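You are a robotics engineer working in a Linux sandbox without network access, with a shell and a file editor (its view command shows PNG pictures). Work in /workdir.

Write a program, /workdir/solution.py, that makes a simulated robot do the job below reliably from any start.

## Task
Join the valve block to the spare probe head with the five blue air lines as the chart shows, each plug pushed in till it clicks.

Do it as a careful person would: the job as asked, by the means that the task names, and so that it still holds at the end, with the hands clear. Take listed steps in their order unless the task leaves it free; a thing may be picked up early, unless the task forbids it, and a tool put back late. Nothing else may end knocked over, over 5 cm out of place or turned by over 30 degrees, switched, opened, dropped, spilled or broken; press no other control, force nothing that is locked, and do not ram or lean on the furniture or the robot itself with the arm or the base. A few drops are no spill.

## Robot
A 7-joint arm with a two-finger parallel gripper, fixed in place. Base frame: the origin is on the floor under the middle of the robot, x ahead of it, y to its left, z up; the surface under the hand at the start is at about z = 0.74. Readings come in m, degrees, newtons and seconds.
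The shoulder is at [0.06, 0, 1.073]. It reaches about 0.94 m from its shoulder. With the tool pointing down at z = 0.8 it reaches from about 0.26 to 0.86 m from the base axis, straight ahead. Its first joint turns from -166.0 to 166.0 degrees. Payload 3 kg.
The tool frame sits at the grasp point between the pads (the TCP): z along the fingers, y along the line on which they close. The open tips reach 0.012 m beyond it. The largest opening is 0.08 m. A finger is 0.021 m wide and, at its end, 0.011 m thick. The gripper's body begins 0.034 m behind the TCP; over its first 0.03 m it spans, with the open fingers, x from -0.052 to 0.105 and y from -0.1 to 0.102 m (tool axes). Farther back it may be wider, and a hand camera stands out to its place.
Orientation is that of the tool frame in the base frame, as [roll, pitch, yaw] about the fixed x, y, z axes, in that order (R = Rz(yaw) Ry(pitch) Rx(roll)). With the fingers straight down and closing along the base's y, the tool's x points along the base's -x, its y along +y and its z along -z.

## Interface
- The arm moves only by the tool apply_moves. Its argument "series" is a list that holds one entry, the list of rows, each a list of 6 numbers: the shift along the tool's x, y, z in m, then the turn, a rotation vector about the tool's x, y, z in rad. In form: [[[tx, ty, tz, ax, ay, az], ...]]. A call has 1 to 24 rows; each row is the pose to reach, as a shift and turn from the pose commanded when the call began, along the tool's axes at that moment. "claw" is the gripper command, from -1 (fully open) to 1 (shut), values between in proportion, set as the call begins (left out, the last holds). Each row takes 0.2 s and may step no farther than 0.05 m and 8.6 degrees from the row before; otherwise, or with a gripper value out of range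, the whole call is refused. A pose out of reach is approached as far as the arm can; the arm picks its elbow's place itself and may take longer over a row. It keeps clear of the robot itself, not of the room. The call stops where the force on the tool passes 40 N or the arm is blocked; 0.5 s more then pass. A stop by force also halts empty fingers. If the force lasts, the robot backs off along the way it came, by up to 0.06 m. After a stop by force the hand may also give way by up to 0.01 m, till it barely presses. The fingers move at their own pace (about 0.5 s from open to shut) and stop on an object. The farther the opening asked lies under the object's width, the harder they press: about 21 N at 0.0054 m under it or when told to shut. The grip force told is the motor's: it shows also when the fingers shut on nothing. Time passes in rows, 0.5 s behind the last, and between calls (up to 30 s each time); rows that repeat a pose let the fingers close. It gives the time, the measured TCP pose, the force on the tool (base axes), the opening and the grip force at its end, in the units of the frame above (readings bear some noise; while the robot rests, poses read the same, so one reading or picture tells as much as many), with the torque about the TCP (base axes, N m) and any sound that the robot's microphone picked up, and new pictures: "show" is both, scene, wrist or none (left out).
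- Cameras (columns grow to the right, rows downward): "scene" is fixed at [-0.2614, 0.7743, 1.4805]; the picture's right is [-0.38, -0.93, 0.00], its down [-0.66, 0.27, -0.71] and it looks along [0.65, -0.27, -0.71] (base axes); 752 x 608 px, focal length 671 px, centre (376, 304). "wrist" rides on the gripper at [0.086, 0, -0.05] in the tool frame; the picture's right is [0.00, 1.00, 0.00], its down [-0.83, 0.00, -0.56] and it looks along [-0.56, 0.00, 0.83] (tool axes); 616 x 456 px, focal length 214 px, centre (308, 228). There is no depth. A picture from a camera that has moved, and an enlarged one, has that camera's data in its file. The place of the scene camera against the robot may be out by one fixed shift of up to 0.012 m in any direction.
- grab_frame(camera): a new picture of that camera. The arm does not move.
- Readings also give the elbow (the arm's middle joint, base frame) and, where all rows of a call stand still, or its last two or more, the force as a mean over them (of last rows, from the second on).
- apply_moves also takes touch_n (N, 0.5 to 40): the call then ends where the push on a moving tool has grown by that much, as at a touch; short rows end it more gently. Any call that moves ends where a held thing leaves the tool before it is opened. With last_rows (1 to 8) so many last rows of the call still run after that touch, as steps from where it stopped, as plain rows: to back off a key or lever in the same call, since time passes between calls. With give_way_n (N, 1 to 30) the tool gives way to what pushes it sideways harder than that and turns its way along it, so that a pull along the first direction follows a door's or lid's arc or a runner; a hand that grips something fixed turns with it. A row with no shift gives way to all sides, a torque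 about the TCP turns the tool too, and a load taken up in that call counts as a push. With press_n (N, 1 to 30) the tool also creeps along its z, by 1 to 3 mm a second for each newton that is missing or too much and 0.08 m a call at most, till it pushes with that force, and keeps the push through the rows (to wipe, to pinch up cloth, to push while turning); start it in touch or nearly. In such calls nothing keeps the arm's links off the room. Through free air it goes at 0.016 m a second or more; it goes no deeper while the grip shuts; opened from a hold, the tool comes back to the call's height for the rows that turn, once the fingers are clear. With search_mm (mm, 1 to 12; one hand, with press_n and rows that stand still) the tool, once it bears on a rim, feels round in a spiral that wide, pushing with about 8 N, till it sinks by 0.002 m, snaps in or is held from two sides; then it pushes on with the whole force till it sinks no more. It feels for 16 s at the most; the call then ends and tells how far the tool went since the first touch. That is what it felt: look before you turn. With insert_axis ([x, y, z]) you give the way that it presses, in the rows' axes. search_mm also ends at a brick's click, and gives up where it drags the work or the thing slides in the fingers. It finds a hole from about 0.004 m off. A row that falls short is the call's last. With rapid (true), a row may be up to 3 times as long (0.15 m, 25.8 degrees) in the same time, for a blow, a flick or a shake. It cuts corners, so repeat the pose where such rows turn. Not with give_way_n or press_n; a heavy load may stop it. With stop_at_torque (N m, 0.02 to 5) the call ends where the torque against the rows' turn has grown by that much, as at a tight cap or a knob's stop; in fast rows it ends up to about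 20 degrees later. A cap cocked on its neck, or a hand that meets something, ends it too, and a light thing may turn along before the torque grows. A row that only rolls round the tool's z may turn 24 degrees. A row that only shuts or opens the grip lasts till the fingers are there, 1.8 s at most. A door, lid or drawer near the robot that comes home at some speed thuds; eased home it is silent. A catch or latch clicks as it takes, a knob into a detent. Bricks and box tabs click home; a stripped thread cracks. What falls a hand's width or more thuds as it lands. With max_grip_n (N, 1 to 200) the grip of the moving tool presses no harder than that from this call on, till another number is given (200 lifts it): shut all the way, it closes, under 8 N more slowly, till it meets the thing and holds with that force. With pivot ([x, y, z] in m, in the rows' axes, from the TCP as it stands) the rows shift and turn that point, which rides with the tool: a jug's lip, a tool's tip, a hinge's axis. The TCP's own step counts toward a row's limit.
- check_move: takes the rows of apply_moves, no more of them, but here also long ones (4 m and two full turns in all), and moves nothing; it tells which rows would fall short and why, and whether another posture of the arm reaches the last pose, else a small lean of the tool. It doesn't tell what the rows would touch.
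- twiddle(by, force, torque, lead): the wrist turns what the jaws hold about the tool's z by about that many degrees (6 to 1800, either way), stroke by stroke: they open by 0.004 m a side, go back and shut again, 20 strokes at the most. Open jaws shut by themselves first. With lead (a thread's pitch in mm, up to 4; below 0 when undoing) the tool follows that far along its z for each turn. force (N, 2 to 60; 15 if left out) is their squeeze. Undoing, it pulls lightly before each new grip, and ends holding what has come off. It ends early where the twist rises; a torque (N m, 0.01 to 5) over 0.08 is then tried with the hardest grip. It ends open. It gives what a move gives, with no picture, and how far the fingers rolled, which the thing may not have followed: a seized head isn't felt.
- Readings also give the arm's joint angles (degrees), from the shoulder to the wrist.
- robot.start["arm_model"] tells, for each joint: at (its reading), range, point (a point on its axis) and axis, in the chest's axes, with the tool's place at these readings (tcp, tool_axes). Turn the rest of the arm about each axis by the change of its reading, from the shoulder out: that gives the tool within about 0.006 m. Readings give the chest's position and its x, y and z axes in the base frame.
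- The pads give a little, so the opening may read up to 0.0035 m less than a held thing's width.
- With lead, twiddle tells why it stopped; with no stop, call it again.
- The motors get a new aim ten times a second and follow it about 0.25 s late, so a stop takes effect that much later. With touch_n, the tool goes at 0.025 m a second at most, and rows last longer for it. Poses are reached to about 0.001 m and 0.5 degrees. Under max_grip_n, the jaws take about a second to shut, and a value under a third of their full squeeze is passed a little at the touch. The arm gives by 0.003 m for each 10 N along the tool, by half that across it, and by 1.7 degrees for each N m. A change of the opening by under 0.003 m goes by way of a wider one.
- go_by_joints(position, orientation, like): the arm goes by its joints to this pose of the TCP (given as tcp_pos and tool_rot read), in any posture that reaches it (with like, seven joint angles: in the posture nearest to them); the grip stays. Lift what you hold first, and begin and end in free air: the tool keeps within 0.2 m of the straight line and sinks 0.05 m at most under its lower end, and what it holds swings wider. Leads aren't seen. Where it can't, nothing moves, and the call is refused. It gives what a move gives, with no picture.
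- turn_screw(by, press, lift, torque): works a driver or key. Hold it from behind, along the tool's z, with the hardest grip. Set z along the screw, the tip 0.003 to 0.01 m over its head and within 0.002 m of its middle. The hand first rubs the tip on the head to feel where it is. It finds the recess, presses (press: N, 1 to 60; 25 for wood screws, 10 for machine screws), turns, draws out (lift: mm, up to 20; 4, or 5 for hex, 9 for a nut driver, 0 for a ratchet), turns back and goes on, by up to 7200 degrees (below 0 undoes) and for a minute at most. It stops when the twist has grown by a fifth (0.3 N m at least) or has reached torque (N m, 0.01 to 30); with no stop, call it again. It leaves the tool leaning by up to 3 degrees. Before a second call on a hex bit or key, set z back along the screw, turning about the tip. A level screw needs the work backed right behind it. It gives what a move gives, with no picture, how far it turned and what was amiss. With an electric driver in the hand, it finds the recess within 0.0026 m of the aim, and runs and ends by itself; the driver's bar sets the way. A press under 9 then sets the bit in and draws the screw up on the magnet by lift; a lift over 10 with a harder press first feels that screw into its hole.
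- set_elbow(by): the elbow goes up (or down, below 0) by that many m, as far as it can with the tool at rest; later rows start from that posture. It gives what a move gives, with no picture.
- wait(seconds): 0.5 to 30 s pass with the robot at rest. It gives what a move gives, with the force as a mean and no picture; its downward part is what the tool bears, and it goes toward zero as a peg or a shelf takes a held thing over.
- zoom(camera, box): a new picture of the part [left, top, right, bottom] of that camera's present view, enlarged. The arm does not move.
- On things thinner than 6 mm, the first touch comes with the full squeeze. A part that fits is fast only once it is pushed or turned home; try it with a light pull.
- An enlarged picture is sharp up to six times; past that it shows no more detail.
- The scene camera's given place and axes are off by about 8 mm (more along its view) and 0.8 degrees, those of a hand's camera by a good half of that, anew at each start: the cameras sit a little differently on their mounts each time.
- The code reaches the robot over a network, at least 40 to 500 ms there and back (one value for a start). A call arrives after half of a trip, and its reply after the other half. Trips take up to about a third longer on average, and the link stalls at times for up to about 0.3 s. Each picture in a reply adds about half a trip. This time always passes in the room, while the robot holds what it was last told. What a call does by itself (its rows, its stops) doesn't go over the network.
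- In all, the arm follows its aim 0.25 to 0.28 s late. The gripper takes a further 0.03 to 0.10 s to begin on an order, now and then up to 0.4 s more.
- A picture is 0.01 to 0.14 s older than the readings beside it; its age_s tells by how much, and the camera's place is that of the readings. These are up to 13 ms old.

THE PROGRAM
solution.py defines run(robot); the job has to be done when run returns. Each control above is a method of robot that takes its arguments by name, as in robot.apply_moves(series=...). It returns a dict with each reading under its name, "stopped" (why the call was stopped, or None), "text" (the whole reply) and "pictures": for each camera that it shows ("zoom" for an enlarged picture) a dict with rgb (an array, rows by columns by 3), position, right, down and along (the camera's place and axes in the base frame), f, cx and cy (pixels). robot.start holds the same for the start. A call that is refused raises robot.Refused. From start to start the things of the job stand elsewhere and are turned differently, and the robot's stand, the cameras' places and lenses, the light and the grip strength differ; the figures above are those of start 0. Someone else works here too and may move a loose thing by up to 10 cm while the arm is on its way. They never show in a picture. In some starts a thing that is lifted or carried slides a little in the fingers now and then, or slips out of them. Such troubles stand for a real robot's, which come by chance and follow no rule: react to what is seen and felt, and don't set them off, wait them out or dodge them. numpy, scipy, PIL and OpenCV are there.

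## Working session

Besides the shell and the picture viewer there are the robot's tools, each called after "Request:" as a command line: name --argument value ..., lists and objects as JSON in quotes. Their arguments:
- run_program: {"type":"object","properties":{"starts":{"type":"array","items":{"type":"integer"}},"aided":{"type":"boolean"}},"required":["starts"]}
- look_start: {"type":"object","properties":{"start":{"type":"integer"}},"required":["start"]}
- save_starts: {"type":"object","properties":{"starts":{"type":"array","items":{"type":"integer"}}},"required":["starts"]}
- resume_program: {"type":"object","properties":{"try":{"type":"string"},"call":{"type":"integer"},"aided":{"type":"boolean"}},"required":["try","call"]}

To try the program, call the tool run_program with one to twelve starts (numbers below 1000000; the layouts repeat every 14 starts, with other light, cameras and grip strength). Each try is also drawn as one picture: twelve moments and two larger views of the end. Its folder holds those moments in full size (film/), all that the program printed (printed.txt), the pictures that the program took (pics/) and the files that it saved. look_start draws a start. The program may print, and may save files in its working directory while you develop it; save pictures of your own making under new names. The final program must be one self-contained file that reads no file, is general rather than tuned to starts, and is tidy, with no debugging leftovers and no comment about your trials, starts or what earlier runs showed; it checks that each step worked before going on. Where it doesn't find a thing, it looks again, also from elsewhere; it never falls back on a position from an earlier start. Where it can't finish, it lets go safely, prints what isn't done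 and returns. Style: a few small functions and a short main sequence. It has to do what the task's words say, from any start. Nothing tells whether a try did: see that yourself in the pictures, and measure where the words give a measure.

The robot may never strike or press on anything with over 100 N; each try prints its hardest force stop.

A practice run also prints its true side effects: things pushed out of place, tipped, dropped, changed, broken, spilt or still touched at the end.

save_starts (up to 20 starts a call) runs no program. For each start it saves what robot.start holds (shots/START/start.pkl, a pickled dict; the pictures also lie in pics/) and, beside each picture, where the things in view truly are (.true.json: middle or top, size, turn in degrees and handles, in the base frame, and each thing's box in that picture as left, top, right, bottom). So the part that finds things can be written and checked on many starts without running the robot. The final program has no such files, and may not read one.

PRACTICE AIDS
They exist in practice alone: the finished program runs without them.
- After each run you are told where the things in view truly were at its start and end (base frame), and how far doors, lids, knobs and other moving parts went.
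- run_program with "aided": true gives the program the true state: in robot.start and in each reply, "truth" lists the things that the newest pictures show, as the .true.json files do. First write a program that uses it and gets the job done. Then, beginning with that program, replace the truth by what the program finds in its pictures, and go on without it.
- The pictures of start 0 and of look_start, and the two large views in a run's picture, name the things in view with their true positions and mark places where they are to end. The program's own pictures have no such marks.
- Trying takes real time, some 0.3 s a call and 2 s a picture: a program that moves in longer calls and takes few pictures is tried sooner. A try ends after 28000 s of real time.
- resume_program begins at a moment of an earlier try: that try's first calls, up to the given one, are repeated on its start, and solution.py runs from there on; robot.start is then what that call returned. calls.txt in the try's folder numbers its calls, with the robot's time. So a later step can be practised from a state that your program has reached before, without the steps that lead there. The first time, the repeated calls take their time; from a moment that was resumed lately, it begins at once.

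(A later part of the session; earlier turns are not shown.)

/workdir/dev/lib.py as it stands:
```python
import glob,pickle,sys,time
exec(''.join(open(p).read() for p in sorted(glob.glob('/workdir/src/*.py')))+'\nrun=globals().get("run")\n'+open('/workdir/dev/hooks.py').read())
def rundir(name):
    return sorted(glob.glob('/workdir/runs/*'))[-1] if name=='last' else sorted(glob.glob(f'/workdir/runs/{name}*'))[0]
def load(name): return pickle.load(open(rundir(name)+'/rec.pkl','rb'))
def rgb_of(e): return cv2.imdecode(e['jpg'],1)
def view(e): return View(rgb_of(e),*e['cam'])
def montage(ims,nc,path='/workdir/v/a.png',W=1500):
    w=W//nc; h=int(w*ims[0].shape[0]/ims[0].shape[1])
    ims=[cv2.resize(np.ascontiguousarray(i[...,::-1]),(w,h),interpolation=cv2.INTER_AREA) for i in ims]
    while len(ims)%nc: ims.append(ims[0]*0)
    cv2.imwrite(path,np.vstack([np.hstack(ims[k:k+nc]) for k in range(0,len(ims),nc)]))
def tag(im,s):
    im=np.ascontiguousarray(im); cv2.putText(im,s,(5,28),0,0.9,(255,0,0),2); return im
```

```bash
cd /workdir && cat src/g_job.py
```

```text
# ---------------------------------------------------------------- handling a plug

def crossing(views, points):
    """Where the views' lines of sight to these points pass closest to each other."""
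    across = [np.eye(3) - np.outer(ray, ray) for ray in (unit(p - view.place) for view, p in zip(views, points))]
    return np.linalg.solve(sum(across), sum(a @ p for a, p in zip(across, points)))


def approach(grasp):
    """The poses by which the hand comes down: high up, aside for a first look, and over the grasp for a second."""
    side = level(grasp[3] + 90)
    side *= np.sign(side @ (Survey.MIDDLE - 0.05 * Y - grasp[:3]))
    aside = shifted(grasp, 0.065 * side + (0.19 if grasp[1] > -0.04 else 0.11) * Z)
    aside[4] = min(aside[4], 30)
    return np.r_[aside[:2], 0.23, aside[3:]], aside, np.r_[grasp[:2], aside[2:]], shifted(grasp, 0.05 * Z)


def close_look(arm, plug, grasp):
    """The plug measured from two sides; the hand ends above the grasp."""
    poses, views, seen = approach(grasp), [], []
    for way in (poses[:2], poses[2:]):
        arm.go(*way, claw=claw_for(OPENING))
        views.append(arm.look(plug.point + 0.01 * plug.axis, 0.042))
        seen.append([found for found in spot_plugs(views[-1], plug.point, 0.018, 0.018) if found.axis @ plug.axis > 0.7])
        if not seen[-1]:
            raise Setback("the plug is not where it was seen")
    guess = Plug(crossing(views, [found[0].point for found in seen]), seen[1][0].axis)
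    free = fit_plug(views, guess, np.array([0.005, 0.005, 0.005, 0.15, 0.15]))
    flat = fit_plug(views, seen[1][0], np.array([0.005, 0.005, 0.0003, 0.15, 0.02]))
    log("close", *[f[0] for f in seen], guess, free, flat)  # dev
    best = free if LYING_HEIGHT + 0.0015 < free.point[2] < 0.03 and free.score > flat.score else flat
    if best.score < 0.4:
        raise Setback("the plug is unclear from close by")
    return best


def is_direct(plug, grasp):
    return np.allclose(grasp, grasp_of(plug))


def pick_up(arm, plug, grasp):
    """Grips the plug, with the grasp moved to where the plug proves to be; returns it in the tool's axes."""
    true = close_look(arm, plug, grasp)
    grasp = grasp_of(true) if is_direct(plug, grasp) else above_bench(shifted(grasp, true.point - plug.point), 0.002)
    arm.go(shifted(grasp, 0.021 * Z), step=0.015)
    arm.creep(shifted(grasp, 0.017 * Z))
    arm.move(shifted(arm.aim, (grasp - arm.pose)[:3] - 0.001 * Z), step=0.0015, touch_n=4)
    if arm.pose[2] > grasp[2] + 0.0045:
        raise Setback("the fingers do not get down beside the plug")
    arm.open_to(0)
    if arm.gap < 0.0015:
        raise Setback("the fingers closed on nothing")
    axes = axes_of(arm.pose)
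    return Plug((true.point - arm.pose[:3]) @ axes * [1, 0, 1], unit(true.axis @ axes * [1, 0, 1]))


def in_hand(arm, held):
    """The held plug, slid along its axis to where the hand's camera shows it now."""
    if not 0.008 < arm.gap < 0.0135:
        raise Setback("the plug does not sit between the pads")
    axes = axes_of(arm.pose)
    point, axis = arm.pose[:3] + axes @ held.point, axes @ held.axis
    view = arm.look(point + 0.008 * axis, 0.029)
    slides = np.arange(-0.012, 0.012, 0.00025)
    likeness = plug_likeness(view, point + slides[:, None] * axis, axis[None])[:, 0]
    slide = np.average(slides, weights=np.maximum(likeness - 0.5 * likeness.max(), 1e-9))
    seen = fit_plug([view], Plug(point + slide * axis, axis), np.array([0.004, 0.004, 0.004, 0.15, 0.15]))  # dev
    log("held", describe(held), "slide", slide * 1000, likeness.max(), "seen", describe(Plug((seen.point - arm.pose[:3]) @ axes, seen.axis @ axes, seen.score)))  # dev
    if likeness.max() < 0.03 or not -0.004 < slide < 0.006:
        raise Setback("the plug has slid in the fingers")
    return Plug(held.point + slide * held.axis, held.axis)


def way_in(held, port, azimuth):
    """The poses by which the plug comes down over the port, and those by which the hand leaves."""
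    hover = upright(held, port + 0.012 * Z, azimuth)
    seated = shifted(hover, -0.021 * Z)
    clear = shifted(seated, 0.035 * level(azimuth) + 0.018 * Z)
    away = pose_at(clear[:3] + 0.03 * level(azimuth) + 0.1 * Z, azimuth, -15)
    return [shifted(hover, 0.045 * Z), hover], [seated, clear, away]


def push_home(arm, held, spot, azimuth):
    """Pushes the plug down at this spot; returns whether it clicked."""
    level_with_rim, snaps = upright(held, spot, azimuth), arm.heard("snap")
    for height in (0.006, 0.0035, 0.001):
        arm.creep(shifted(level_with_rim, height * Z))
    for _ in range(8):
        arm.nudge(-0.003 * Z)
        sunk = level_with_rim[2] - arm.pose[2] > 0.0022
        if arm.force[2] > (20 if sunk and arm.heard("snap") == snaps else 8):
            break
    off = (arm.pose - level_with_rim)[:3] * 1000  # dev
    log("push", round(off @ level(azimuth), 1), round(off @ level(azimuth + 90), 1), round(off[2], 1), round(arm.force[2], 1), arm.heard("snap") > snaps)  # dev
    return arm.heard("snap") > snaps


def insert(arm, held, port, azimuth):
    """Stands the held plug in the port, pushes it in till it clicks and lets go."""
    arm.go(*way_in(held, port, azimuth)[0], step=0.02)
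    held = in_hand(arm, held)
    for nearer, aside in TRIALS:
        log("trial", nearer * 1000, aside * 1000)  # dev
        if push_home(arm, held, port + nearer * level(azimuth) + aside * level(azimuth + 90), azimuth):
            break
        arm.go(np.r_[arm.aim[:2], upright(held, port + 0.008 * Z, azimuth)[2], arm.aim[3:]], step=0.004)
        if arm.gap < 0.008:
            raise Setback("the plug has slipped out of the fingers")
    else:
        shot(arm)  # dev
        raise Setback("the plug did not click")
    arm.nudge((arm.force[2] - 2) / 2200 * Z)
    arm.open_to(OPENING)
    _, clear, away = way_in(held, port, azimuth)[1]
    arm.move(clear, step=0.005, touch_n=5)
    arm.move(away, step=0.015)


def pull_out(arm, port, azimuth):
    """Grips the plug that stands in the port and draws it out; returns it in the tool's axes."""
    held = Plug(np.array([-0.005, 0.0, 0.009]), unit(X + Z))
    down, (seated, clear, away) = way_in(held, port, azimuth)
    arm.go(REST, claw=claw_for(OPENING))
    arm.go(away, clear, step=0.02)
    arm.creep(clear)
    arm.go(shifted(arm.aim, (seated - arm.pose)[:3]), step=0.003, touch_n=6)
    arm.open_to(0)
    arm.move(down[0], step=0.003)
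    if arm.gap < 0.008:
        raise Setback("the plug stays in its port")
    return held


# ---------------------------------------------------------------- the job

class Job:
    """What is plugged in and what is held, and the steps that join two ports."""

    def __init__(self, arm, ports):
        self.arm, self.ports, self.filled = arm, ports, {}
        self.held = self.before = self.tail = self.course = self.clutter = self.anchor = None
        self.failed, self.setbacks, self.tail_tries = [], 0, 0

    @property
    def boxes(self):
        return FIXTURE + [(self.ports[k] - [0.008, 0.008, 0], self.ports[k] + [0.008, 0.008, 0.04]) for k in self.filled]

    def survey(self, behind):
        """Looks over the mat, after each setback from another side, and if asked also behind the valve block."""
        def halves(y):
            return [self.arm.look(patch(np.array([x, y, 0]), X, Y, 0.15, 0.075, 0.075).reshape(-1, 3), 0.015) for x in (-0.15, 0.15)]

        aside = (0, 0.05, -0.05)[self.setbacks % 3]
        self.arm.straighten()
        self.arm.move(viewpoint(np.array([aside, -0.045, 0.0]), 0.30, FRONT, 18), claw=-1)
        views = halves(-0.2)
        if behind:
            self.arm.move(viewpoint(np.array([aside, 0.085, 0.0]), 0.35 if self.filled else 0.31, FRONT, 22))
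        return Survey(views + halves(-0.02), self.boxes)

    def choose(self, mat, worths):
        """The plug that is best taken next and a grasp for it; one that lies badly is only moved."""
        boxes, choices = self.boxes + SURROUNDINGS, []
        for plug, worth in worths:
            clutter = mat.clutter(plug, lifted=False)
            clutter = clutter[np.argsort(np.linalg.norm(clutter - plug.point, axis=1))[:900]]
            failed = [grasp for point, grasp in self.failed if np.linalg.norm(point - plug.point) < 0.008]
            for grasp, cost in [(grasp_of(plug), -3), *other_grasps(plug, mat.course(plug))]:
                room, gap = hand_room(grasp, boxes), room_among(clutter, grasp)
                if room > 0.004 and grasp[2] < plug.point[2] + 0.016:
                    merit = 50 * min(room, 0.02) + 1000 * min(gap, 0.0035) + 100 * min(gap, 0.01) - cost
                    repeats = sum(np.sum(axes_of(grasp) * axes_of(old)) > 2.85 for old in failed)
                    choices.append((worth + merit - 1.5 * len(failed) - 2 * repeats, plug, grasp))
                    if cost < 0 and merit > 7 and not failed:
                        break
        for value, plug, grasp in sorted(choices, key=lambda choice: -choice[0])[:100]:
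            if self.arm.reaches(*approach(grasp), grasp):
                log("choose", plug, "direct" if is_direct(plug, grasp) else grasp, value)  # dev
                return plug, grasp
        raise Setback("no plug lies where it can be taken")

    def take(self, mat, worths, anchor=None):
        """Picks up the best of these plugs; returns whether it is held so that it can be pushed in."""
        plug, grasp = self.choose(mat, worths)
        self.course, self.clutter = mat.course(plug), mat.clutter(plug, lifted=True)
        self.anchor = self.course[:40][-1] if anchor is None else anchor
        self.failed.append((plug.point, grasp))
        self.held = pick_up(self.arm, plug, grasp)
        self.arm.go(shifted(self.arm.aim, 0.03 * Z), step=0.01)
        self.failed.pop()
        return is_direct(plug, grasp) and 0.009 < self.arm.gap < 0.0128

    def put_down(self):
        """Lays the held plug on a clear place, pointing away from its anchor; a line that has none is laid along the mat."""
        arm, here, boxes = self.arm, self.arm.pose[:3], self.boxes + SURROUNDINGS
        height = np.clip(here[2], 0.06, 0.17)
        places, lead = [] if self.anchor is None else places_around(self.anchor, (-200, 20), 0, boxes), height * Z
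        if not places:
            places, lead = places_around(-0.15 * Y, (-16, 13), 0, FIXTURE), 0.35 * Z - 0.25 * X
        for self.tail in sorted(places, key=lambda place: -clearness(place, self.clutter, here))[:60]:
            pose, regrasp = lying(self.held, self.tail), grasp_of(self.tail)
            way = [shifted(pose, lead), shifted(pose, 0.012 * Z)]
            if hand_room(pose, boxes) > 0.004 and arm.reaches(*way, *approach(regrasp), regrasp):
                break
        log("put", self.tail, lead)  # dev
        arm.rise(pose[2] + height)
        for waypoint in way:
            arm.move(waypoint, step=0.02)
        arm.move(np.r_[arm.aim[:2], pose[2], arm.aim[3:]], step=0.002, touch_n=4)
        self.let_go()

    def let_go(self):
        self.arm.open_to(OPENING)
        self.held = None
        self.arm.rise(0.2)

    def take_line(self, port):
        """Picks up a free line: first one that lies on the fixture or at the edge, then one that frees the most room."""
        def worth(plug):
            course, clutter = mat.course(plug), mat.clutter(plug, lifted=True)
            urgent = 9 * (max(course[:, 1].max(), plug.point[1]) > -0.005) + 3 * (plug.point[1] < -0.25)
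            return plug.score + urgent + 150 * max(clearness(place, clutter, port - 0.18 * Y) for place in places[::2])

        mat = self.before = self.survey(behind=not self.filled or self.setbacks > 0)
        places = places_around(port, BEARINGS, SKEW, self.boxes)
        return self.take(mat, [(plug, worth(plug)) for plug in mat.plugs if len(mat.course(plug)) > 4])

    def lift_line(self):
        """Raises the held line over its middle, or as near there as the arm reaches, till it hangs free over the mat."""
        middle = np.clip(self.course.mean(0), [-0.1, -0.18, 0], [0.1, 0.06, 0]) + 0.25 * Z
        top = pose_at([0, -0.15, 0.385], self.arm.aim[3], 45)
        ways = [[pose_at(middle + share * (top[:3] - middle), top[3], lean), np.r_[top[:4], lean, 0]]
                for share, lean in product((0, 0.3, 0.6), (45, 25))]
        self.anchor = None
        self.arm.go(*self.arm.first_in_reach(ways), step=0.025)

    def plug_valve(self, valve):
        """Lays the far end of the hanging line ready on the mat and pushes its near end into the valve."""
        arm, port = self.arm, self.ports[valve]
        places = places_around(port, BEARINGS, SKEW, self.boxes)
        for self.tail in sorted(places, key=lambda place: -clearness(place, self.clutter, port - 0.18 * Y))[:60]:
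            out = azimuth_of(self.tail.axis) - SKEW
            hang = pose_at(self.tail.point * [1, 1, 0] + 0.081 * level(out - 48) + 0.385 * Z, out - 70, 45)
            lay = [shifted(hang, -0.075 * Z), pose_at(hang[:3] + 0.12 * level(out + 146) - 0.165 * Z, out - 50, 40),
                   pose_at(port * [1, 1, 0] + 0.05 * level(out - 30) + 0.16 * Z, out - 30, 10)]
            down, leave = way_in(self.held, port, out - 30)
            if (room_among(self.clutter, leave[0]) > 0.002 and hand_room(leave[0], FIXTURE[2:]) > 0.008
                    and arm.reaches(hang, *lay, *down, *leave, *approach(grasp_of(self.tail)), grasp_of(self.tail))):
                break
        else:
            raise Setback("no place for the far end is in reach")
        log("lay", self.tail, clearness(self.tail, self.clutter, self.tail.point))  # dev
        arm.go(hang, step=0.02)
        arm.note(arm.robot.wait(seconds=2), arm.aim)
        arm.go(*lay, step=0.02)
        insert(arm, self.held, port, out - 30)
        self.held, self.filled[valve], self.tail_tries = None, out - 30, 0

    def take_tail(self, port):
        """Picks up the plug at the far end of the line that stands in this port."""
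        def signs(plug):
            expected = np.linalg.norm(plug.point - self.tail.point) < 0.04 and plug.axis @ self.tail.axis > 0.5
            new = all(np.linalg.norm(plug.point - old.point) > 0.012 or plug.axis @ old.axis < 0.8 for old in self.before.plugs)
            log("signs", plug, expected, new, mat.leads_to(plug, port), len(mat.course(plug)))  # dev
            return int(expected) + new + mat.leads_to(plug, port) + 0.1 * plug.score

        self.tail_tries += 1
        mat = self.survey(behind=False)
        best = max((plug for plug in mat.plugs if np.linalg.norm(plug.point - port) < HOSE), key=signs, default=None)
        if best is None or signs(best) < 2:
            raise Setback("the line's far end is not in view")
        self.tail = best
        return self.take(mat, [(best, 0)], port)

    def plug_probe(self, valve, probe):
        """Pushes the held end of the valve's line into the probe."""
        arm, port = self.arm, self.ports[probe]
        between = (port + self.ports[valve]) / 2 * X - 0.1 * Y + 0.2 * Z
        for azimuth in FRONT + np.array([-15, -30, 0, -45, 15]):
            ready = [pose_at(between, azimuth, 25), upright(self.held, port + 0.06 * Z + 0.05 * level(azimuth), azimuth)]
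            if arm.reaches(*ready, *sum(way_in(self.held, port, azimuth), [])):
                break
        arm.go(*ready, step=0.025)
        insert(arm, self.held, port, azimuth)
        self.held, self.filled[probe] = None, azimuth

    def start_over(self, port):
        """Takes the line out of this port and lays it on the mat again."""
        self.held, self.anchor = pull_out(self.arm, self.ports[port], self.filled[port]), None
        del self.filled[port]
        self.recover()

    def advance(self, valve, probe):
        """Does the next step toward joining these two ports."""
        if probe in self.filled or (valve in self.filled and self.tail_tries >= 6):
            self.start_over(probe if probe in self.filled else valve)
        elif valve not in self.filled and self.take_line(self.ports[valve]):
            self.lift_line()
            self.plug_valve(valve)
        elif valve in self.filled and self.take_tail(self.ports[valve]):
            self.plug_probe(valve, probe)
        else:
            self.put_down()

    def recover(self):
        """Gets the hand empty and clear."""
        if self.arm.aim[4] < -30:
            self.arm.move(shifted(self.arm.aim, 0.05 * Z + 0.05 * level(self.arm.aim[3])), step=0.01)
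        if self.held is not None and self.arm.gap > 0.0015:
            self.put_down()
        else:
            self.let_go()

    def check_ports(self):
        """Forgets the plugs that have come out again."""
        self.arm.move(REST, viewpoint(self.ports[7] - 0.03 * Y, 0.26, FRONT, 35))
        view = self.arm.look(self.ports, 0.02)
        self.filled = {k: azimuth for k, azimuth in self.filled.items() if not is_open(view, self.ports[k])}
        log("ports", "".join(PORT_NAMES[k] for k in range(10) if not is_open(view, self.ports[k])))  # dev

    def joined(self, pair):
        return all(port in self.filled for port in pair)

    def join(self, pair):
        """Joins two ports with a line; returns whether that was done."""
        self.setbacks = 0
        for _ in range(16):
            try:
                self.advance(*pair)
            except (Setback, self.arm.robot.Refused) as why:
                print(f"Line {name_of(pair)}: {why}.")
                log("SETBACK", str(why))  # dev
                shot(self.arm)  # dev
                self.setbacks += 1
                self.recover()
            if self.joined(pair):
                return True
        return False


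def name_of(pair):
    return "-".join(PORT_NAMES[port] for port in pair)


def join_all(job, pairs):
    """Joins the pairs in turn, a line that has come loose first; returns those left undone."""
    undone = pairs
    for _ in range(len(pairs) + 3):
        if not undone or not job.join(max(undone, key=lambda pair: sum(port in job.filled for port in pair))):
            break
        job.check_ports()
        undone = [pair for pair in pairs if not job.joined(pair)]
    return undone


def run(robot):
    arm = Arm(robot)
    try:
        ports = find_bench(arm)
        chart = read_chart(arm)
    except (Setback, robot.Refused) as why:
        print(f"Not done, no line is joined: {why}.")
        return
    undone = join_all(Job(arm, ports), list(enumerate(chart))[::-1])
    arm.move(REST)
    shot(arm, "done")  # dev
    print(f"Not done: {', '.join(map(name_of, undone))}." if undone else "All five lines are joined.")
```

```bash
cd /workdir && ls runs | tail -12 && cat dev/hooks.py && cat dev/m.py && cat dev/s.sh dev/sum.sh && ls runs/015_start16
```

```text
013_start5
013_start7
014_start5
015_start14
015_start16
015_start19
015_start20
015_start21
015_start22
015_start23
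015_start24
015_start25


import pickle as _pickle, sys as _sys, time as _time
_REC = []
_T0 = _time.time()
np.set_printoptions(suppress=True, linewidth=200)
_LOG = open('log.txt','w',buffering=1) if 'robot_link' in ' '.join(_sys.argv) or __name__=='<run_path>' else _sys.stdout
def _p(*a): print(*a, file=_LOG)
def log(*a):
    _p(*[np.round(x, 4) if isinstance(x, (np.ndarray, float)) else
            f"Plug({np.round(x.point*1000,1)},az{azimuth_of(x.axis):.0f},ax{np.round(x.axis,2)},s{x.score:.2f})" if isinstance(x, Plug) else x for x in a])
def _who(skip=('log_reply','note','run_rows','nudge','open_to','move','go','record','look','_who','<listcomp>','<lambda>','shot')):
    f = _sys._getframe(1)
    while f.f_code.co_name in skip: f = f.f_back
    return f.f_code.co_name
def log_reply(arm, miss):
    r = arm.reply
    extra = [l[:170] for l in r['text'].splitlines() if not l.startswith(('time','tcp_pos','tool_rot','wrist_force','mean force','moment','finger_','joint','elbow','chest','truth','stops so far'))]
    extra = [l.replace('the force on the tool changed by as much as was asked','touch').split('; the commanded')[0] for l in extra]
    _p(f"  [{r['time']:.0f} {_who()}]", np.round(arm.pose[:3]*1000, 1), np.round(arm.pose[3:]).astype(int), 'miss', np.round(np.linalg.norm(miss[:3])*1000, 1), np.round(np.abs(miss[3:]).max(), 1),
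          'F', np.round(arm.force, 1), 'gap', round(r['finger_gap']*1000, 1), 'q', np.round(r['joint angles']).astype(int).tolist(), 'el', round(r['elbow'][2], 2), *extra)
def _truth(arm, reply):
    t = reply.get('truth') or []
    if isinstance(t, dict): t = t.get('things', [])
    return [((np.array(x['centre']) - arm.origin) @ arm.frame, x.get('yaw', 0) - azimuth_of(arm.frame[:, 0]), x.get('tilt')) for x in t if x.get('name') == 'air line plug']
def record(arm, view, reply, label=None):
    _REC.append(dict(label=label or _who(), jpg=cv2.imencode('.jpg', view.rgb, [cv2.IMWRITE_JPEG_QUALITY, 97, cv2.IMWRITE_JPEG_SAMPLING_FACTOR, cv2.IMWRITE_JPEG_SAMPLING_FACTOR_444])[1], cam=(view.place, view.axes, view.focal, view.centre), pose=arm.pose,
                     truth=_truth(arm, reply), time=arm.reply['time'], gap=arm.reply['finger_gap'], frame=(arm.origin, arm.frame, arm.mount)))
    _p(f"  <pic {len(_REC)-1} {_REC[-1]['label']}>")
def shot(arm, label='scene'):
    c = arm.view_of(arm.robot.start['pictures']['scene'], np.zeros(6)) if 'scene' in arm.robot.start.get('pictures', {}) else arm.scene
    px = c.project(np.array(list(product([-0.22, 0.22], [-0.26, 0.12], [0, 0.18]))))
    lo, hi = np.clip(px.min(0), 0, [752, 608]), np.clip(px.max(0), 0, [752, 608])
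    r = arm.robot.zoom(camera='scene', box=[int(v) for v in np.r_[lo, hi]])
    record(arm, arm.view_of(r['pictures']['zoom'], np.zeros(6)), r, label)
_run = run
def run(robot):
    try: _run(robot)
    finally:
        _pickle.dump(_REC, open('rec.pkl', 'wb')); print('real time', round(_time.time() - _T0))
def describe(p):
    pt, ax = p.point, p.axis
    return f"(along {(pt[0]+pt[2])*707:.1f} up {(pt[0]-pt[2])*707:.1f} y {pt[1]*1000:.1f} pitch {np.degrees(np.arctan2(ax[0],ax[2]))-45:.1f} s {p.score:.2f})"
"""m.py RUN NCOLS [labels or indices or a-b]"""
exec(open('/workdir/dev/lib.py').read())
R=load(sys.argv[1]); sel=sys.argv[3].split(',') if len(sys.argv)>3 else None
def want(i,e):
    if sel is None: return True
    for s in sel:
        if s==str(i) or s==e['label']: return True
        if '-' in s and int(s.split('-')[0])<=i<=int(s.split('-')[1]): return True
ims=[tag(rgb_of(e),f"{i} {e['label']}") for i,e in enumerate(R) if want(i,e)]
montage(ims,int(sys.argv[2])); print(len(R),len(ims))
#!/bin/bash
# brief log
grep -v "^  <pic\|^  \[\|^signs\|^survey" runs/$1*/log.txt | sed 's/,ax\[[^]]*\]//g; s/  */ /g; s/Plug//g' | cut -c1-${2:-200}
#!/bin/bash
# one line per start
for d in runs/$1_start*; do echo -n "== ${d#*start} (L$(( ${d#*start} % 14 ))): "; grep -h "^push\|^SETBACK\|^put\|^lay\|^choose\|heard: [^s]\|limit at\|blocked" $d/log.txt | awk '{ if ($1=="push") printf "%s", ($6=="True"?"+ ":($4<-3?"v":"-")); else if ($1=="choose") printf "%s", ($0~/direct/?"D":"o"); else if ($1=="SETBACK") printf "[%s] ", substr($0,9,34); else if ($1=="put") printf "put "; else if ($1=="lay") printf "l"; else if ($0~/heard/) printf "{%s}", substr($0,index($0,"heard:")+7,12); else printf "{STOP}"}'; grep "^ports" $d/log.txt | tail -1; done
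calls.txt
film
film.png
log.txt
pics
printed.txt
rec.pkl
solution.py
```

```bash
cd /workdir && dev/s.sh 015_start16 200 | head -150
```

```text
calibrate 40 0.3 [ -0.9 1.6 -0.4 -1.2 4.2 2.7 2.5 2. -0.4 -384.9 2.5 2. -0.4 -373.6]
digits [2 4 1 5 3] [1. 0.98 1. 0.97 0.99] [0.78 0.57 0.64 0.73 0.77]
choose ([-184. 8. 6.3],az-170,s0.95) [-0.1953 0.005 0.0191 30. 0. 12. ] 15.4497
close ([-182. 9. 6.3],az-170,s1.00) ([-183. 9. 6.3],az-170,s1.00) ([-182. 9.1 7.2],az-170,s1.00) ([-182.8 8. 6.4],az-167,s0.80) ([-182.8 8. 6.4],az-167,s0.83)
put ([-128.5 -139.4 6.3],az-84,s1.00) [0. 0. 0.06]
choose ([-185. 9. 6.3],az-170,s0.96) [-0.188 0.0074 0.0213 10. 15. 12. ] 15.4339
close ([-183. 11. 6.3],az-170,s1.00) ([-183. 10. 6.3],az-170,s0.95) ([-182.1 10.2 8.8],az-170,s1.00) ([-182.5 9.2 9.2],az-165,s0.59) ([-182.4 9.2 9.3],az-165,s0.61)
put ([-115. -135.4 6.3],az-80,s1.00) [0. 0. 0.06]
choose ([-185. 17. 6.3],az-170,s0.94) [-0.188 0.0154 0.0213 10. 15. 12. ] 15.4015
close ([-184. 18. 6.3],az-170,s1.00) ([-184. 17. 6.3],az-170,s0.96) ([-183.1 17.2 8.7],az-170,s1.00) ([-182. 17.2 9.2],az-166,s0.78) ([-182.2 17.1 9. ],az-164,s0.69)
SETBACK the fingers do not get down beside the plug
choose ([-186. 18. 6.3],az-170,s0.96) [-0.1973 0.015 0.0191 30. 0. 12. ] 13.4644
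close ([-183. 18. 6.3],az-170,s1.00) ([-184. 17. 6.3],az-170,s1.00) ([-182.1 17.8 9.3],az-170,s1.00) ([-182.5 17.3 7.7],az-167,s0.77) ([-182.5 17.3 7.7],az-167,s0.77)
SETBACK the fingers do not get down beside the plug
choose ([ 106. -166. 6.3],az0,s0.98) direct 10.8149
close ([ 108. -166. 6.3],az0,s0.99) ([ 106. -165. 6.3],az0,s0.97) ([ 107.3 -165.2 8.1],az0,s1.00) ([ 106.1 -166.5 6.8],az-3,s0.70) ([ 106. -166.5 6.5],az-2,s0.73)
lay ([ 158.9 -155.8 6.3],az-101,s1.00) 0.0126
held (along 3.2 up -10.8 y 0.0 pitch -0.1 s 1.00) slide 0.881 0.5712621 seen (along 3.8 up -11.9 y 0.2 pitch 8.5 s 0.85)
trial 0.0 0.0
push 0.4 -0.5 -1.9 14.3 False
trial -2.8 0.0
push 1.2 -0.0 -8.9 8.9 True
choose ([ 164. -170. 6.3],az-110,s0.97) [ 0.1629 -0.1731 0.0163 70. 15. 0. ] 5.2191
close ([ 165. -167. 6.3],az-110,s1.00) ([ 165. -168. 6.3],az-110,s1.00) ([ 165. -167.4 6.5],az-110,s1.00) ([ 165.5 -168.3 6. ],az-110,s0.72) ([ 165.5 -168.2 6.1],az-110,s0.69)
put ([ 68.9 -153.6 6.3],az-100,s1.00) [0. 0. 0.06]
choose ([ 68. -154. 6.3],az-120,s0.82) [ 0.067 -0.1557 0.014 -120. 0. 0. ] 5.5
close ([ 70. -154. 6.3],az-110,s1.00) ([ 70. -154. 6.3],az-110,s1.00) ([ 70. -154. 6.3],az-110,s1.00) ([ 70.1 -153.9 6.6],az-110,s0.85) ([ 70.2 -153.9 6.5],az-110,s0.85)
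put ([ 68.9 -153.6 6.3],az-100,s1.00) [0. 0. 0.06]
choose ([ 64. -154. 6.3],az-120,s0.95) [ 0.063 -0.1557 0.014 -120. 0. 0. ] 5.5
close ([ 64. -154. 6.3],az-120,s1.00) ([ 66. -155. 6.3],az-110,s0.94) ([ 67. -152.7 2.4],az-110,s1.00) ([ 65.9 -154. 6. ],az-113,s0.90) ([ 66. -154. 5.8],az-113,s0.87)
put ([ 68.9 -153.6 6.3],az-100,s1.00) [0. 0. 0.06]
choose ([ 68. -154. 6.3],az-120,s0.93) [ 0.067 -0.1557 0.014 -120. 0. 0. ] 5.5
close ([ 71. -154. 6.3],az-110,s1.00) ([ 70. -154. 6.3],az-110,s1.00) ([ 70. -154.5 7.3],az-110,s1.00) ([ 70. -153.6 6.2],az-112,s0.77) ([ 69.9 -153.7 6.4],az-112,s0.77)
put ([ 56.8 -157.2 6.3],az-104,s1.00) [0. 0. 0.06]
choose ([ 56. -157. 6.3],az-130,s0.89) [ 0.0547 -0.1585 0.014 -130. 0. 0. ] 5.5
close ([ 58. -157. 6.3],az-120,s1.00) ([ 58. -158. 6.3],az-120,s1.00) ([ 59.2 -156.7 4.2],az-120,s1.00) ([ 57.9 -157.1 5.8],az-121,s0.86) ([ 57.9 -157.2 5.8],az-121,s0.86)
put ([ 56.8 -157.2 6.3],az-104,s1.00) [0. 0. 0.06]
choose ([ 59. -158. 6.3],az-130,s0.98) [ 0.0577 -0.1595 0.014 -130. 0. 0. ] 5.5
close ([ 59. -158. 6.3],az-130,s1.00) ([ 59. -158. 6.3],az-130,s1.00) ([ 59. -158. 6.3],az-130,s1.00) ([ 59.2 -158. 6.4],az-128,s0.86) ([ 59.2 -158. 6.4],az-128,s0.88)
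put ([ 68.9 -153.6 6.3],az-100,s1.00) [0. 0. 0.06]
put ([ 184.6 -202.9 6.3],az-16,s1.00) [-0.25 0. 0.35]
choose ([ 38. -75. 6.3],az-60,s0.94) [ 0.0453 -0.0869 0.0217 -80. -20. -12. ] 6.8185
close ([ 38. -75. 6.3],az-60,s0.99) ([ 39. -70. 6.3],az-40,s0.38) ([ 38.9 -73.8 7.2],az-40,s1.00) ([ 39. -73.3 6.7],az-49,s0.57) ([ 38.8 -73.1 6.3],az-51,s0.80)
put ([ 110.3 -204.5 6.3],az-100,s1.00) [0. 0. 0.06]
choose ([ 115. -199. 6.3],az-100,s0.90) [ 0.121 -0.1736 0.0217 -113. -20. -12. ] 6.8127
close ([ 117. -198. 6.3],az-100,s1.00) ([ 115. -196. 6.3],az-100,s0.92) ([ 114.2 -199.5 10.8],az-100,s1.00) ([ 114.1 -199.8 10. ],az-98,s0.87) ([ 114.3 -199.7 9.9],az-97,s0.85)
put ([ 5.8 -192.2 6.3],az168,s1.00) [0. 0. 0.06]
choose ([ 58. -181. 6.3],az130,s1.00) [ 0.0522 -0.1724 0.0217 310. -20. -12. ] 6.8512
close ([ 59. -182. 6.3],az120,s1.00) ([ 59. -181. 6.3],az120,s0.93) ([ 58.9 -181.3 6. ],az120,s1.00) ([ 59.9 -182.5 7. ],az124,s0.67) ([ 59.9 -182.5 7. ],az125,s0.69)
put ([ 48.6 -181.9 6.3],az160,s1.00) [0. 0. 0.06]
choose ([ 132. -246. 6.3],az0,s0.99) direct 9.7072
close ([ 133. -246. 6.3],az0,s1.00) ([ 133. -246. 6.3],az0,s1.00) ([ 133. -246. 6.3],az0,s1.00) ([ 132.1 -246.4 5.6],az1,s0.65) ([ 132.4 -246.7 6. ],az-1,s0.83)
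lay ([ 149.8 -165.5 6.3],az-105,s1.00) 0.0061
held (along 2.3 up -10.7 y 0.0 pitch 0.2 s 1.00) slide 1.1727 0.55091244 seen (along 3.0 up -12.2 y -0.0 pitch 4.8 s 0.80)
trial 0.0 0.0
push 0.5 -0.1 -8.7 9.0 True
```

```bash
cd /workdir && grep -n "pic" runs/015_start16/log.txt | awk '{print $3,$4}' | tr '\n' ' '; sed -n 1,110p runs/015_start16/log.txt | cut -c1-210 | grep -v "pic" | sed -n 12,75p
```

```text
0 from_near> 1 from_near> 2 from_near> 3 from_near> 4 from_near> 5 from_there> 6 from_there> 7 halves> 8 halves> 9 halves> 10 halves> 11 close_look> 12 close_look> pick_up] [-194.2 pick_up] [-194. pick_up] [-193.4 13 halves> 14 halves> 15 halves> 16 halves> 17 close_look> 18 close_look> pick_up] [-185.7 pick_up] [-187.1 pick_up] [-187.2 19 halves> 20 halves> 21 halves> 22 halves> 23 close_look> 24 close_look> pick_up] [-186.6 pick_up] [-187.5 25 scene> 26 halves> 27 halves> 28 halves> 29 halves> 30 close_look> 31 close_look> pick_up] [-194.8 pick_up] [-194.5 32 scene> 33 halves> 34 halves> 35 halves> 36 halves> 37 close_look> 38 close_look> pick_up] [ pick_up] [ pick_up] [ 39 in_hand> 40 halves> 41 halves> 42 halves> 43 halves> 44 close_look> 45 close_look> pick_up] [ pick_up] [ pick_up] [ 46 halves> 47 halves> 48 halves> 49 halves> 50 close_look> 51 close_look> pick_up] [ pick_up] [ pick_up] [ 52 halves> 53 halves> 54 halves> 55 halves> 56 close_look> 57 close_look> pick_up] [ pick_up] [ pick_up] [ 58 halves> 59 halves> 60 halves> 61 halves> 62 close_look> 63 close_look> pick_up] [ pick_up] [ pick_up] [ 64 halves> 65 halves> 66 halves> 67 halves> 68 close_look> 69 close_look> pick_up] [ pick_up] [ pick_up] [ 70 halves> 71 halves> 72 halves> 73 halves> 74 close_look> 75 close_look> pick_up] [ pick_up] [ pick_up] [ 76 halves> 77 halves> 78 halves> 79 halves> 80 close_look>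 81 close_look> pick_up] [ pick_up] [ pick_up] [ 82 halves> 83 halves> 84 halves> 85 halves> 86 close_look> 87 close_look> pick_up] [ pick_up] [ pick_up] [ 88 halves> 89 halves> 90 halves> 91 halves> 92 close_look> 93 close_look> pick_up] [ pick_up] [ pick_up] [ 94 halves> 95 halves> 96 halves> 97 halves> 98 close_look> 99 close_look> pick_up] [ pick_up] [ pick_up] [ 100 in_hand> 101 done>   [23 survey] [ -0.5  40.4 219.4] [-90  12   0] miss 2.2 0.2 F [ 0.1  0.4 -0.2] gap 79.8 q [59, 34, 20, 87, -5, 71, 33] el 1.29
survey Plug([ 131.  -101.     6.3],az0,ax[1. 0. 0.],s1.00) Plug([ 174.  -206.     6.3],az-10,ax[ 0.98 -0.17  0.  ],s1.00) Plug([ 132.  -248.     6.3],az-10,ax[ 0.98 -0.17  0.  ],s0.99) Plug([-188.  -115.     6.
choose Plug([-184.     8.     6.3],az-170,ax[-0.98 -0.17  0.  ],s0.95) [-0.1953  0.005   0.0191 30.      0.     12.    ] 15.4497
  [37 close_look] [-162.   -51.5  209.6] [30  0 12] miss 1.0 0.1 F [ 0.6 -0.1 -0.5] gap 22.7 q [60, 33, 37, 102, -33, 44, -53] el 1.3
  [39 close_look] [-193.6    5.4   68.8] [30  0 12] miss 1.8 0.2 F [ 0.2 -0.2 -0.4] gap 22.7 q [68, 56, 28, 82, -40, 40, -52] el 1.19
close Plug([-182.     9.     6.3],az-170,ax[-0.98 -0.17  0.  ],s1.00) Plug([-183.     9.     6.3],az-170,ax[-0.98 -0.17  0.  ],s1.00) Plug([-182.     9.1    7.2],az-170,ax[-0.98 -0.17  0.  ],s1.00) Plug([-182.8
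  [43 creep] [-194.3    4.8   37.1] [30  0 12] miss 0.6 0.2 F [-0.1  0.2  0.2] gap 22.7 q [70, 59, 26, 80, -41, 38, -51] el 1.17
  [49 take] [-190.6    5.5   45.4] [30  0 12] miss 4.5 0.4 F [ 7.7  0.4 -4.1] gap 11.8 q [69, 58, 27, 81, -41, 38, -52] el 1.18
put Plug([-128.5 -139.4    6.3],az-84,ax[ 0.1  -0.99  0.  ],s1.00) [0.   0.   0.06]
  [52 rise] [-197.     4.1   80.9] [30  0 12] miss 3.5 0.1 F [0.3 0.8 0. ] gap 0.0 q [68, 55, 28, 82, -40, 41, -52] el 1.2 stopped in row 3: the held thing left the tool
  [54 put_down] [-127.8 -149.3   80.4] [96  2  0] miss 1.5 0.2 F [0.7 0.  0.3] gap 0.0 q [52, 42, 45, 114, -47, 43, -105] el 1.27
  [56 put_down] [-127.4 -150.8   29.4] [96  2  0] miss 2.0 0.2 F [-0.4  0.6  0.1] gap 0.0 q [56, 48, 40, 112, -52, 39, -102] el 1.24
  [58 put_down] [-127.3 -151.1   18.8] [96  2  0] miss 1.0 0.2 F [1.  0.  0.8] gap 0.0 q [57, 49, 39, 111, -53, 38, -101] el 1.23
  [60 let_go] [-127.2 -151.1   18.9] [96  2  0] miss 0.9 0.2 F [ 0.1 -0.1  0.3] gap 21.8 q [57, 49, 39, 111, -53, 38, -101] el 1.23
  [62 rise] [-126.9 -152.   200. ] [96  2  0] miss 1.6 0.1 F [-0.2  0.9  0.4] gap 21.8 q [43, 30, 58, 115, -34, 52, -112] el 1.32
  [68 straighten] [   0.3 -138.8  300.2] [-90   0   0] miss 1.2 0.4 F [-0.6  0.8  0.6] gap 21.8 q [40, -5, 45, 127, 4, 56, 38] el 1.39
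  [69 straighten] [   0.2 -139.1  300.2] [-90   0   0] miss 0.9 0.2 F [ 0.1 -0.5 -0.3] gap 21.8 q [40, -5, 45, 127, 4, 56, 38] el 1.39
  [70 swing_to] [  -0.1 -140.2  300.5] [-90   0   0] miss 0.6 0.2 F [ 0.6  0.6 -0.2] gap 21.8 q [47, -5, 38, 128, 4, 56, 39] el 1.39
  [71 survey] [ -2.2 -68.3 212.8] [-90  16   0] miss 2.4 0.1 F [-0.3 -0.  -0.2] gap 79.8 q [47, 23, 35, 109, -4, 65, 38] el 1.34
  [73 survey] [  0.5  43.5 221. ] [-90  12   0] miss 1.3 0.2 F [ 0.1 -0.3  0.7] gap 79.8 q [51, 36, 30, 86, -12, 72, 37] el 1.28
survey Plug([ 131.  -101.     6.3],az0,ax[1. 0. 0.],s1.00) Plug([-187.  -244.     6.3],az180,ax[-1.  0.  0.],s1.00) Plug([-188.  -116.     6.3],az180,ax[-1.  0.  0.],s1.00) Plug([ 174.  -206.     6.3],az-10,ax[
choose Plug([-185.     9.     6.3],az-170,ax[-0.98 -0.17  0.  ],s0.96) [-0.188   0.0074  0.0213 10.     15.     12.    ] 15.4339
  [84 close_look] [-177.4  -56.7  211.4] [10 15 12] miss 0.6 0.2 F [ 1.2  0.4 -0.1] gap 21.5 q [68, 41, 38, 86, -46, 70, -27] el 1.27
  [86 close_look] [-187.6    7.8   72.8] [10 15 12] miss 1.6 0.1 F [0.2 0.1 1. ] gap 21.5 q [74, 61, 30, 69, -52, 64, -29] el 1.17
close Plug([-183.    11.     6.3],az-170,ax[-0.98 -0.17  0.  ],s1.00) Plug([-183.    10.     6.3],az-170,ax[-0.98 -0.17  0.  ],s0.95) Plug([-182.1   10.2    8.8],az-170,ax[-0.98 -0.17  0.  ],s1.00) Plug([-182.5
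  [90 creep] [-184.4    7.7   40.5] [10 15 12] miss 1.0 0.1 F [ 0.1 -0.   0.2] gap 21.5 q [74, 64, 29, 69, -53, 62, -28] el 1.15
  [96 take] [-183.5    7.7   50.1] [11 16 12] miss 4.5 0.5 F [ 3.3  0.  -5.1] gap 11.7 q [73, 63, 31, 69, -54, 63, -28] el 1.15
put Plug([-115.  -135.4    6.3],az-80,ax[ 0.17 -0.98  0.  ],s1.00) [0.   0.   0.06]
  [98 rise] [-177.1   11.1   74.1] [10 16 12] miss 12.3 0.9 F [ 13.3   3.3 -10.8] gap 11.6 q [72, 60, 31, 70, -53, 65, -28] el 1.17
  [100 put_down] [-160.4  -49.4   84.4] [45 17  8] miss 102.9 55.4 F [1.4 0.4 0.4] gap 0.0 q [64, 49, 36, 95, -60, 51, -50] el 1.23 heard: thud stopped in row 7: the held thing left the tool
  [102 put_down] [-114.5 -142.4   32.2] [100  20   0] miss 1.8 0.1 F [ 0.5 -0.1 -0.3] gap 0.0 q [58, 43, 36, 117, -81, 33, -79] el 1.26
  [104 put_down] [-114.5 -141.9   20.7] [100  20   0] miss 1.1 0.2 F [ 0.  -0.3  0.3] gap 0.0 q [59, 45, 35, 116, -83, 33, -78] el 1.25
  [106 let_go] [-114.6 -141.9   20.8] [100  20   0] miss 1.0 0.2 F [-0.   0.1  0.1] gap 22.0 q [59, 45, 35, 116, -83, 33, -78] el 1.25
  [109 rise] [-115.5 -141.5  199.2] [100  19   0] miss 1.6 0.1 F [ 0.3  0.4 -0.1] gap 22.0 q [44, 23, 54, 124, -54, 39, -100] el 1.35
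  [114 straighten] [  -0.4 -140.2  300.1] [-90   0   0] miss 0.4 0.2 F [ 0.2 -0.1 -0.3] gap 22.0 q [42, -5, 43, 128, 4, 56, 38] el 1.39
  [115 straighten] [  -0.7 -140.5  300.4] [-90   0   0] miss 0.9 0.1 F [-0.4  0.1  0.6] gap 22.0 q [42, -5, 43, 128, 4, 56, 38] el 1.39
  [116 swing_to] [  -0.7 -140.5  300.3] [-90   0   0] miss 0.9 0.1 F [ 0.3 -0.3  0.9] gap 22.0 q [42, -5, 43, 128, 4, 56, 38] el 1.39
  [117 survey] [ -0.5 -69.8 212.8] [-90  16   0] miss 1.0 0.2 F [ 0.7 -0.3  0.3] gap 79.9 q [47, 22, 35, 110, -3, 65, 38] el 1.34
  [119 survey] [ -0.   42.7 218.7] [-90  12   0] miss 1.7 0.3 F [-1.2 -0.8  0. ] gap 79.9 q [51, 36, 30, 86, -11, 72, 37] el 1.28
survey Plug([ 131.  -101.     6.3],az0,ax[1. 0. 0.],s1.00) Plug([ 174.  -206.     6.3],az-10,ax[ 0.98 -0.17  0.  ],s1.00) Plug([ 133.  -246.     6.3],az0,ax[1. 0. 0.],s0.99) Plug([-188.  -116.     6.3],az180,ax
choose Plug([-185.    17.     6.3],az-170,ax[-0.98 -0.17  0.  ],s0.94) [-0.188   0.0154  0.0213 10.     15.     12.    ] 15.4015
  [128 close_look] [-176.5  -49.5  209.8] [10 15 12] miss 1.7 0.2 F [-0.3 -0.3 -0.2] gap 21.7 q [68, 41, 38, 85, -46, 70, -27] el 1.27
  [131 close_look] [-186.4   15.3   69.8] [10 15 12] miss 2.2 0.1 F [ 0.6 -0.3  0.2] gap 21.7 q [73, 62, 32, 68, -54, 64, -29] el 1.16
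close Plug([-184.    18.     6.3],az-170,ax[-0.98 -0.17  0.  ],s1.00) Plug([-184.    17.     6.3],az-170,ax[-0.98 -0.17  0.  ],s0.96) Plug([-183.1   17.2    8.7],az-170,ax[-0.98 -0.17  0.  ],s1.00) Plug([-182. 
  [134 creep] [-186.9   19.7   53.1] [ 9 15 17] miss 23.3 4.6 F [ 3.   0.6 33.3] gap 21.7 q [74, 63, 29, 69, -57, 60, -25] el 1.15
SETBACK the fingers do not get down beside the plug
  [137 let_go] [-187.2   20.1   52.1] [ 9 15 17] miss 1.0 0.7 F [-0.3 -0.1  0.1] gap 21.7 q [74, 63, 29, 69, -57, 60, -25] el 1.16
  [139 rise] [-189.1   21.5  201.3] [ 9 15 17] miss 2.8 0.5 F [-0.3 -0.3  0.1] gap 21.7 q [72, 50, 33, 70, -51, 70, -31] el 1.22
  [143 straighten] [   0.5 -136.8  301.5] [-90   0   0] miss 3.5 0.5 F [-0.6 -0.6 -0.3] gap 21.7 q [47, -4, 38, 127, 4, 57, 38] el 1.39
  [144 swing_to] [   0.1 -140.   300.3] [-90   0   0] miss 0.3 0.1 F [0.3 0.6 0.2] gap 21.7 q [48, -5, 38, 128, 4, 56, 39] el 1.39
  [146 survey] [ 51.  -68.4 214.2] [-90  16   0] miss 1.5 0.1 F [ 0.6 -0.1  0.6] gap 80.0 q [44, 17, 33, 116, -1, 64, 32] el 1.36
  [147 survey] [ 52.1  43.1 221.6] [-90  12   0] miss 2.6 0.1 F [-0.4  0.6  0.7] gap 80.0 q [47, 31, 28, 94, -9, 70, 32] el 1.3
survey Plug([ 173.  -206.     6.3],az-10,ax[ 0.98 -0.17  0.  ],s1.00) Plug([ 132.  -246.     6.3],az0,ax[1. 0. 0.],s0.99) Plug([ 131.  -101.     6.3],az0,ax[1. 0. 0.],s0.99) Plug([-188.  -244.     6.3],az180,ax
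choose Plug([-186.    18.     6.3],az-170,ax[-0.98 -0.17  0.  ],s0.96) [-0.1973  0.015   0.0191 30.      0.     12.    ] 13.4644
  [157 close_look] [-163.2  -41.1  210.4] [30  0 12] miss 2.1 0.1 F [-0.4 -0.5  0.6] gap 22.5 q [53, 38, 45, 99, -40, 48, -50] el 1.29
  [160 close_look] [-197.1   16.    68.7] [30  0 12] miss 1.1 0.1 F [ 0.6 -0.1 -0.2] gap 22.5 q [64, 60, 35, 78, -47, 44, -50] el 1.17
close Plug([-183.    18.     6.3],az-170,ax[-0.98 -0.17  0.  ],s1.00) Plug([-184.    17.     6.3],az-170,ax[-0.98 -0.17  0.  ],s1.00) Plug([-182.1   17.8    9.3],az-170,ax[-0.98 -0.17  0.  ],s1.00) Plug([-182.5
  [163 creep] [-194.4   14.2   39.8] [30  1 13] miss 2.3 0.8 F [-2.  -2.6  5.1] gap 22.5 q [66, 62, 32, 78, -49, 41, -49] el 1.16
```

```bash
cd /workdir && python dev/m.py 015_start16 4 8-27 && echo ok
```

```text
102 20
ok
```

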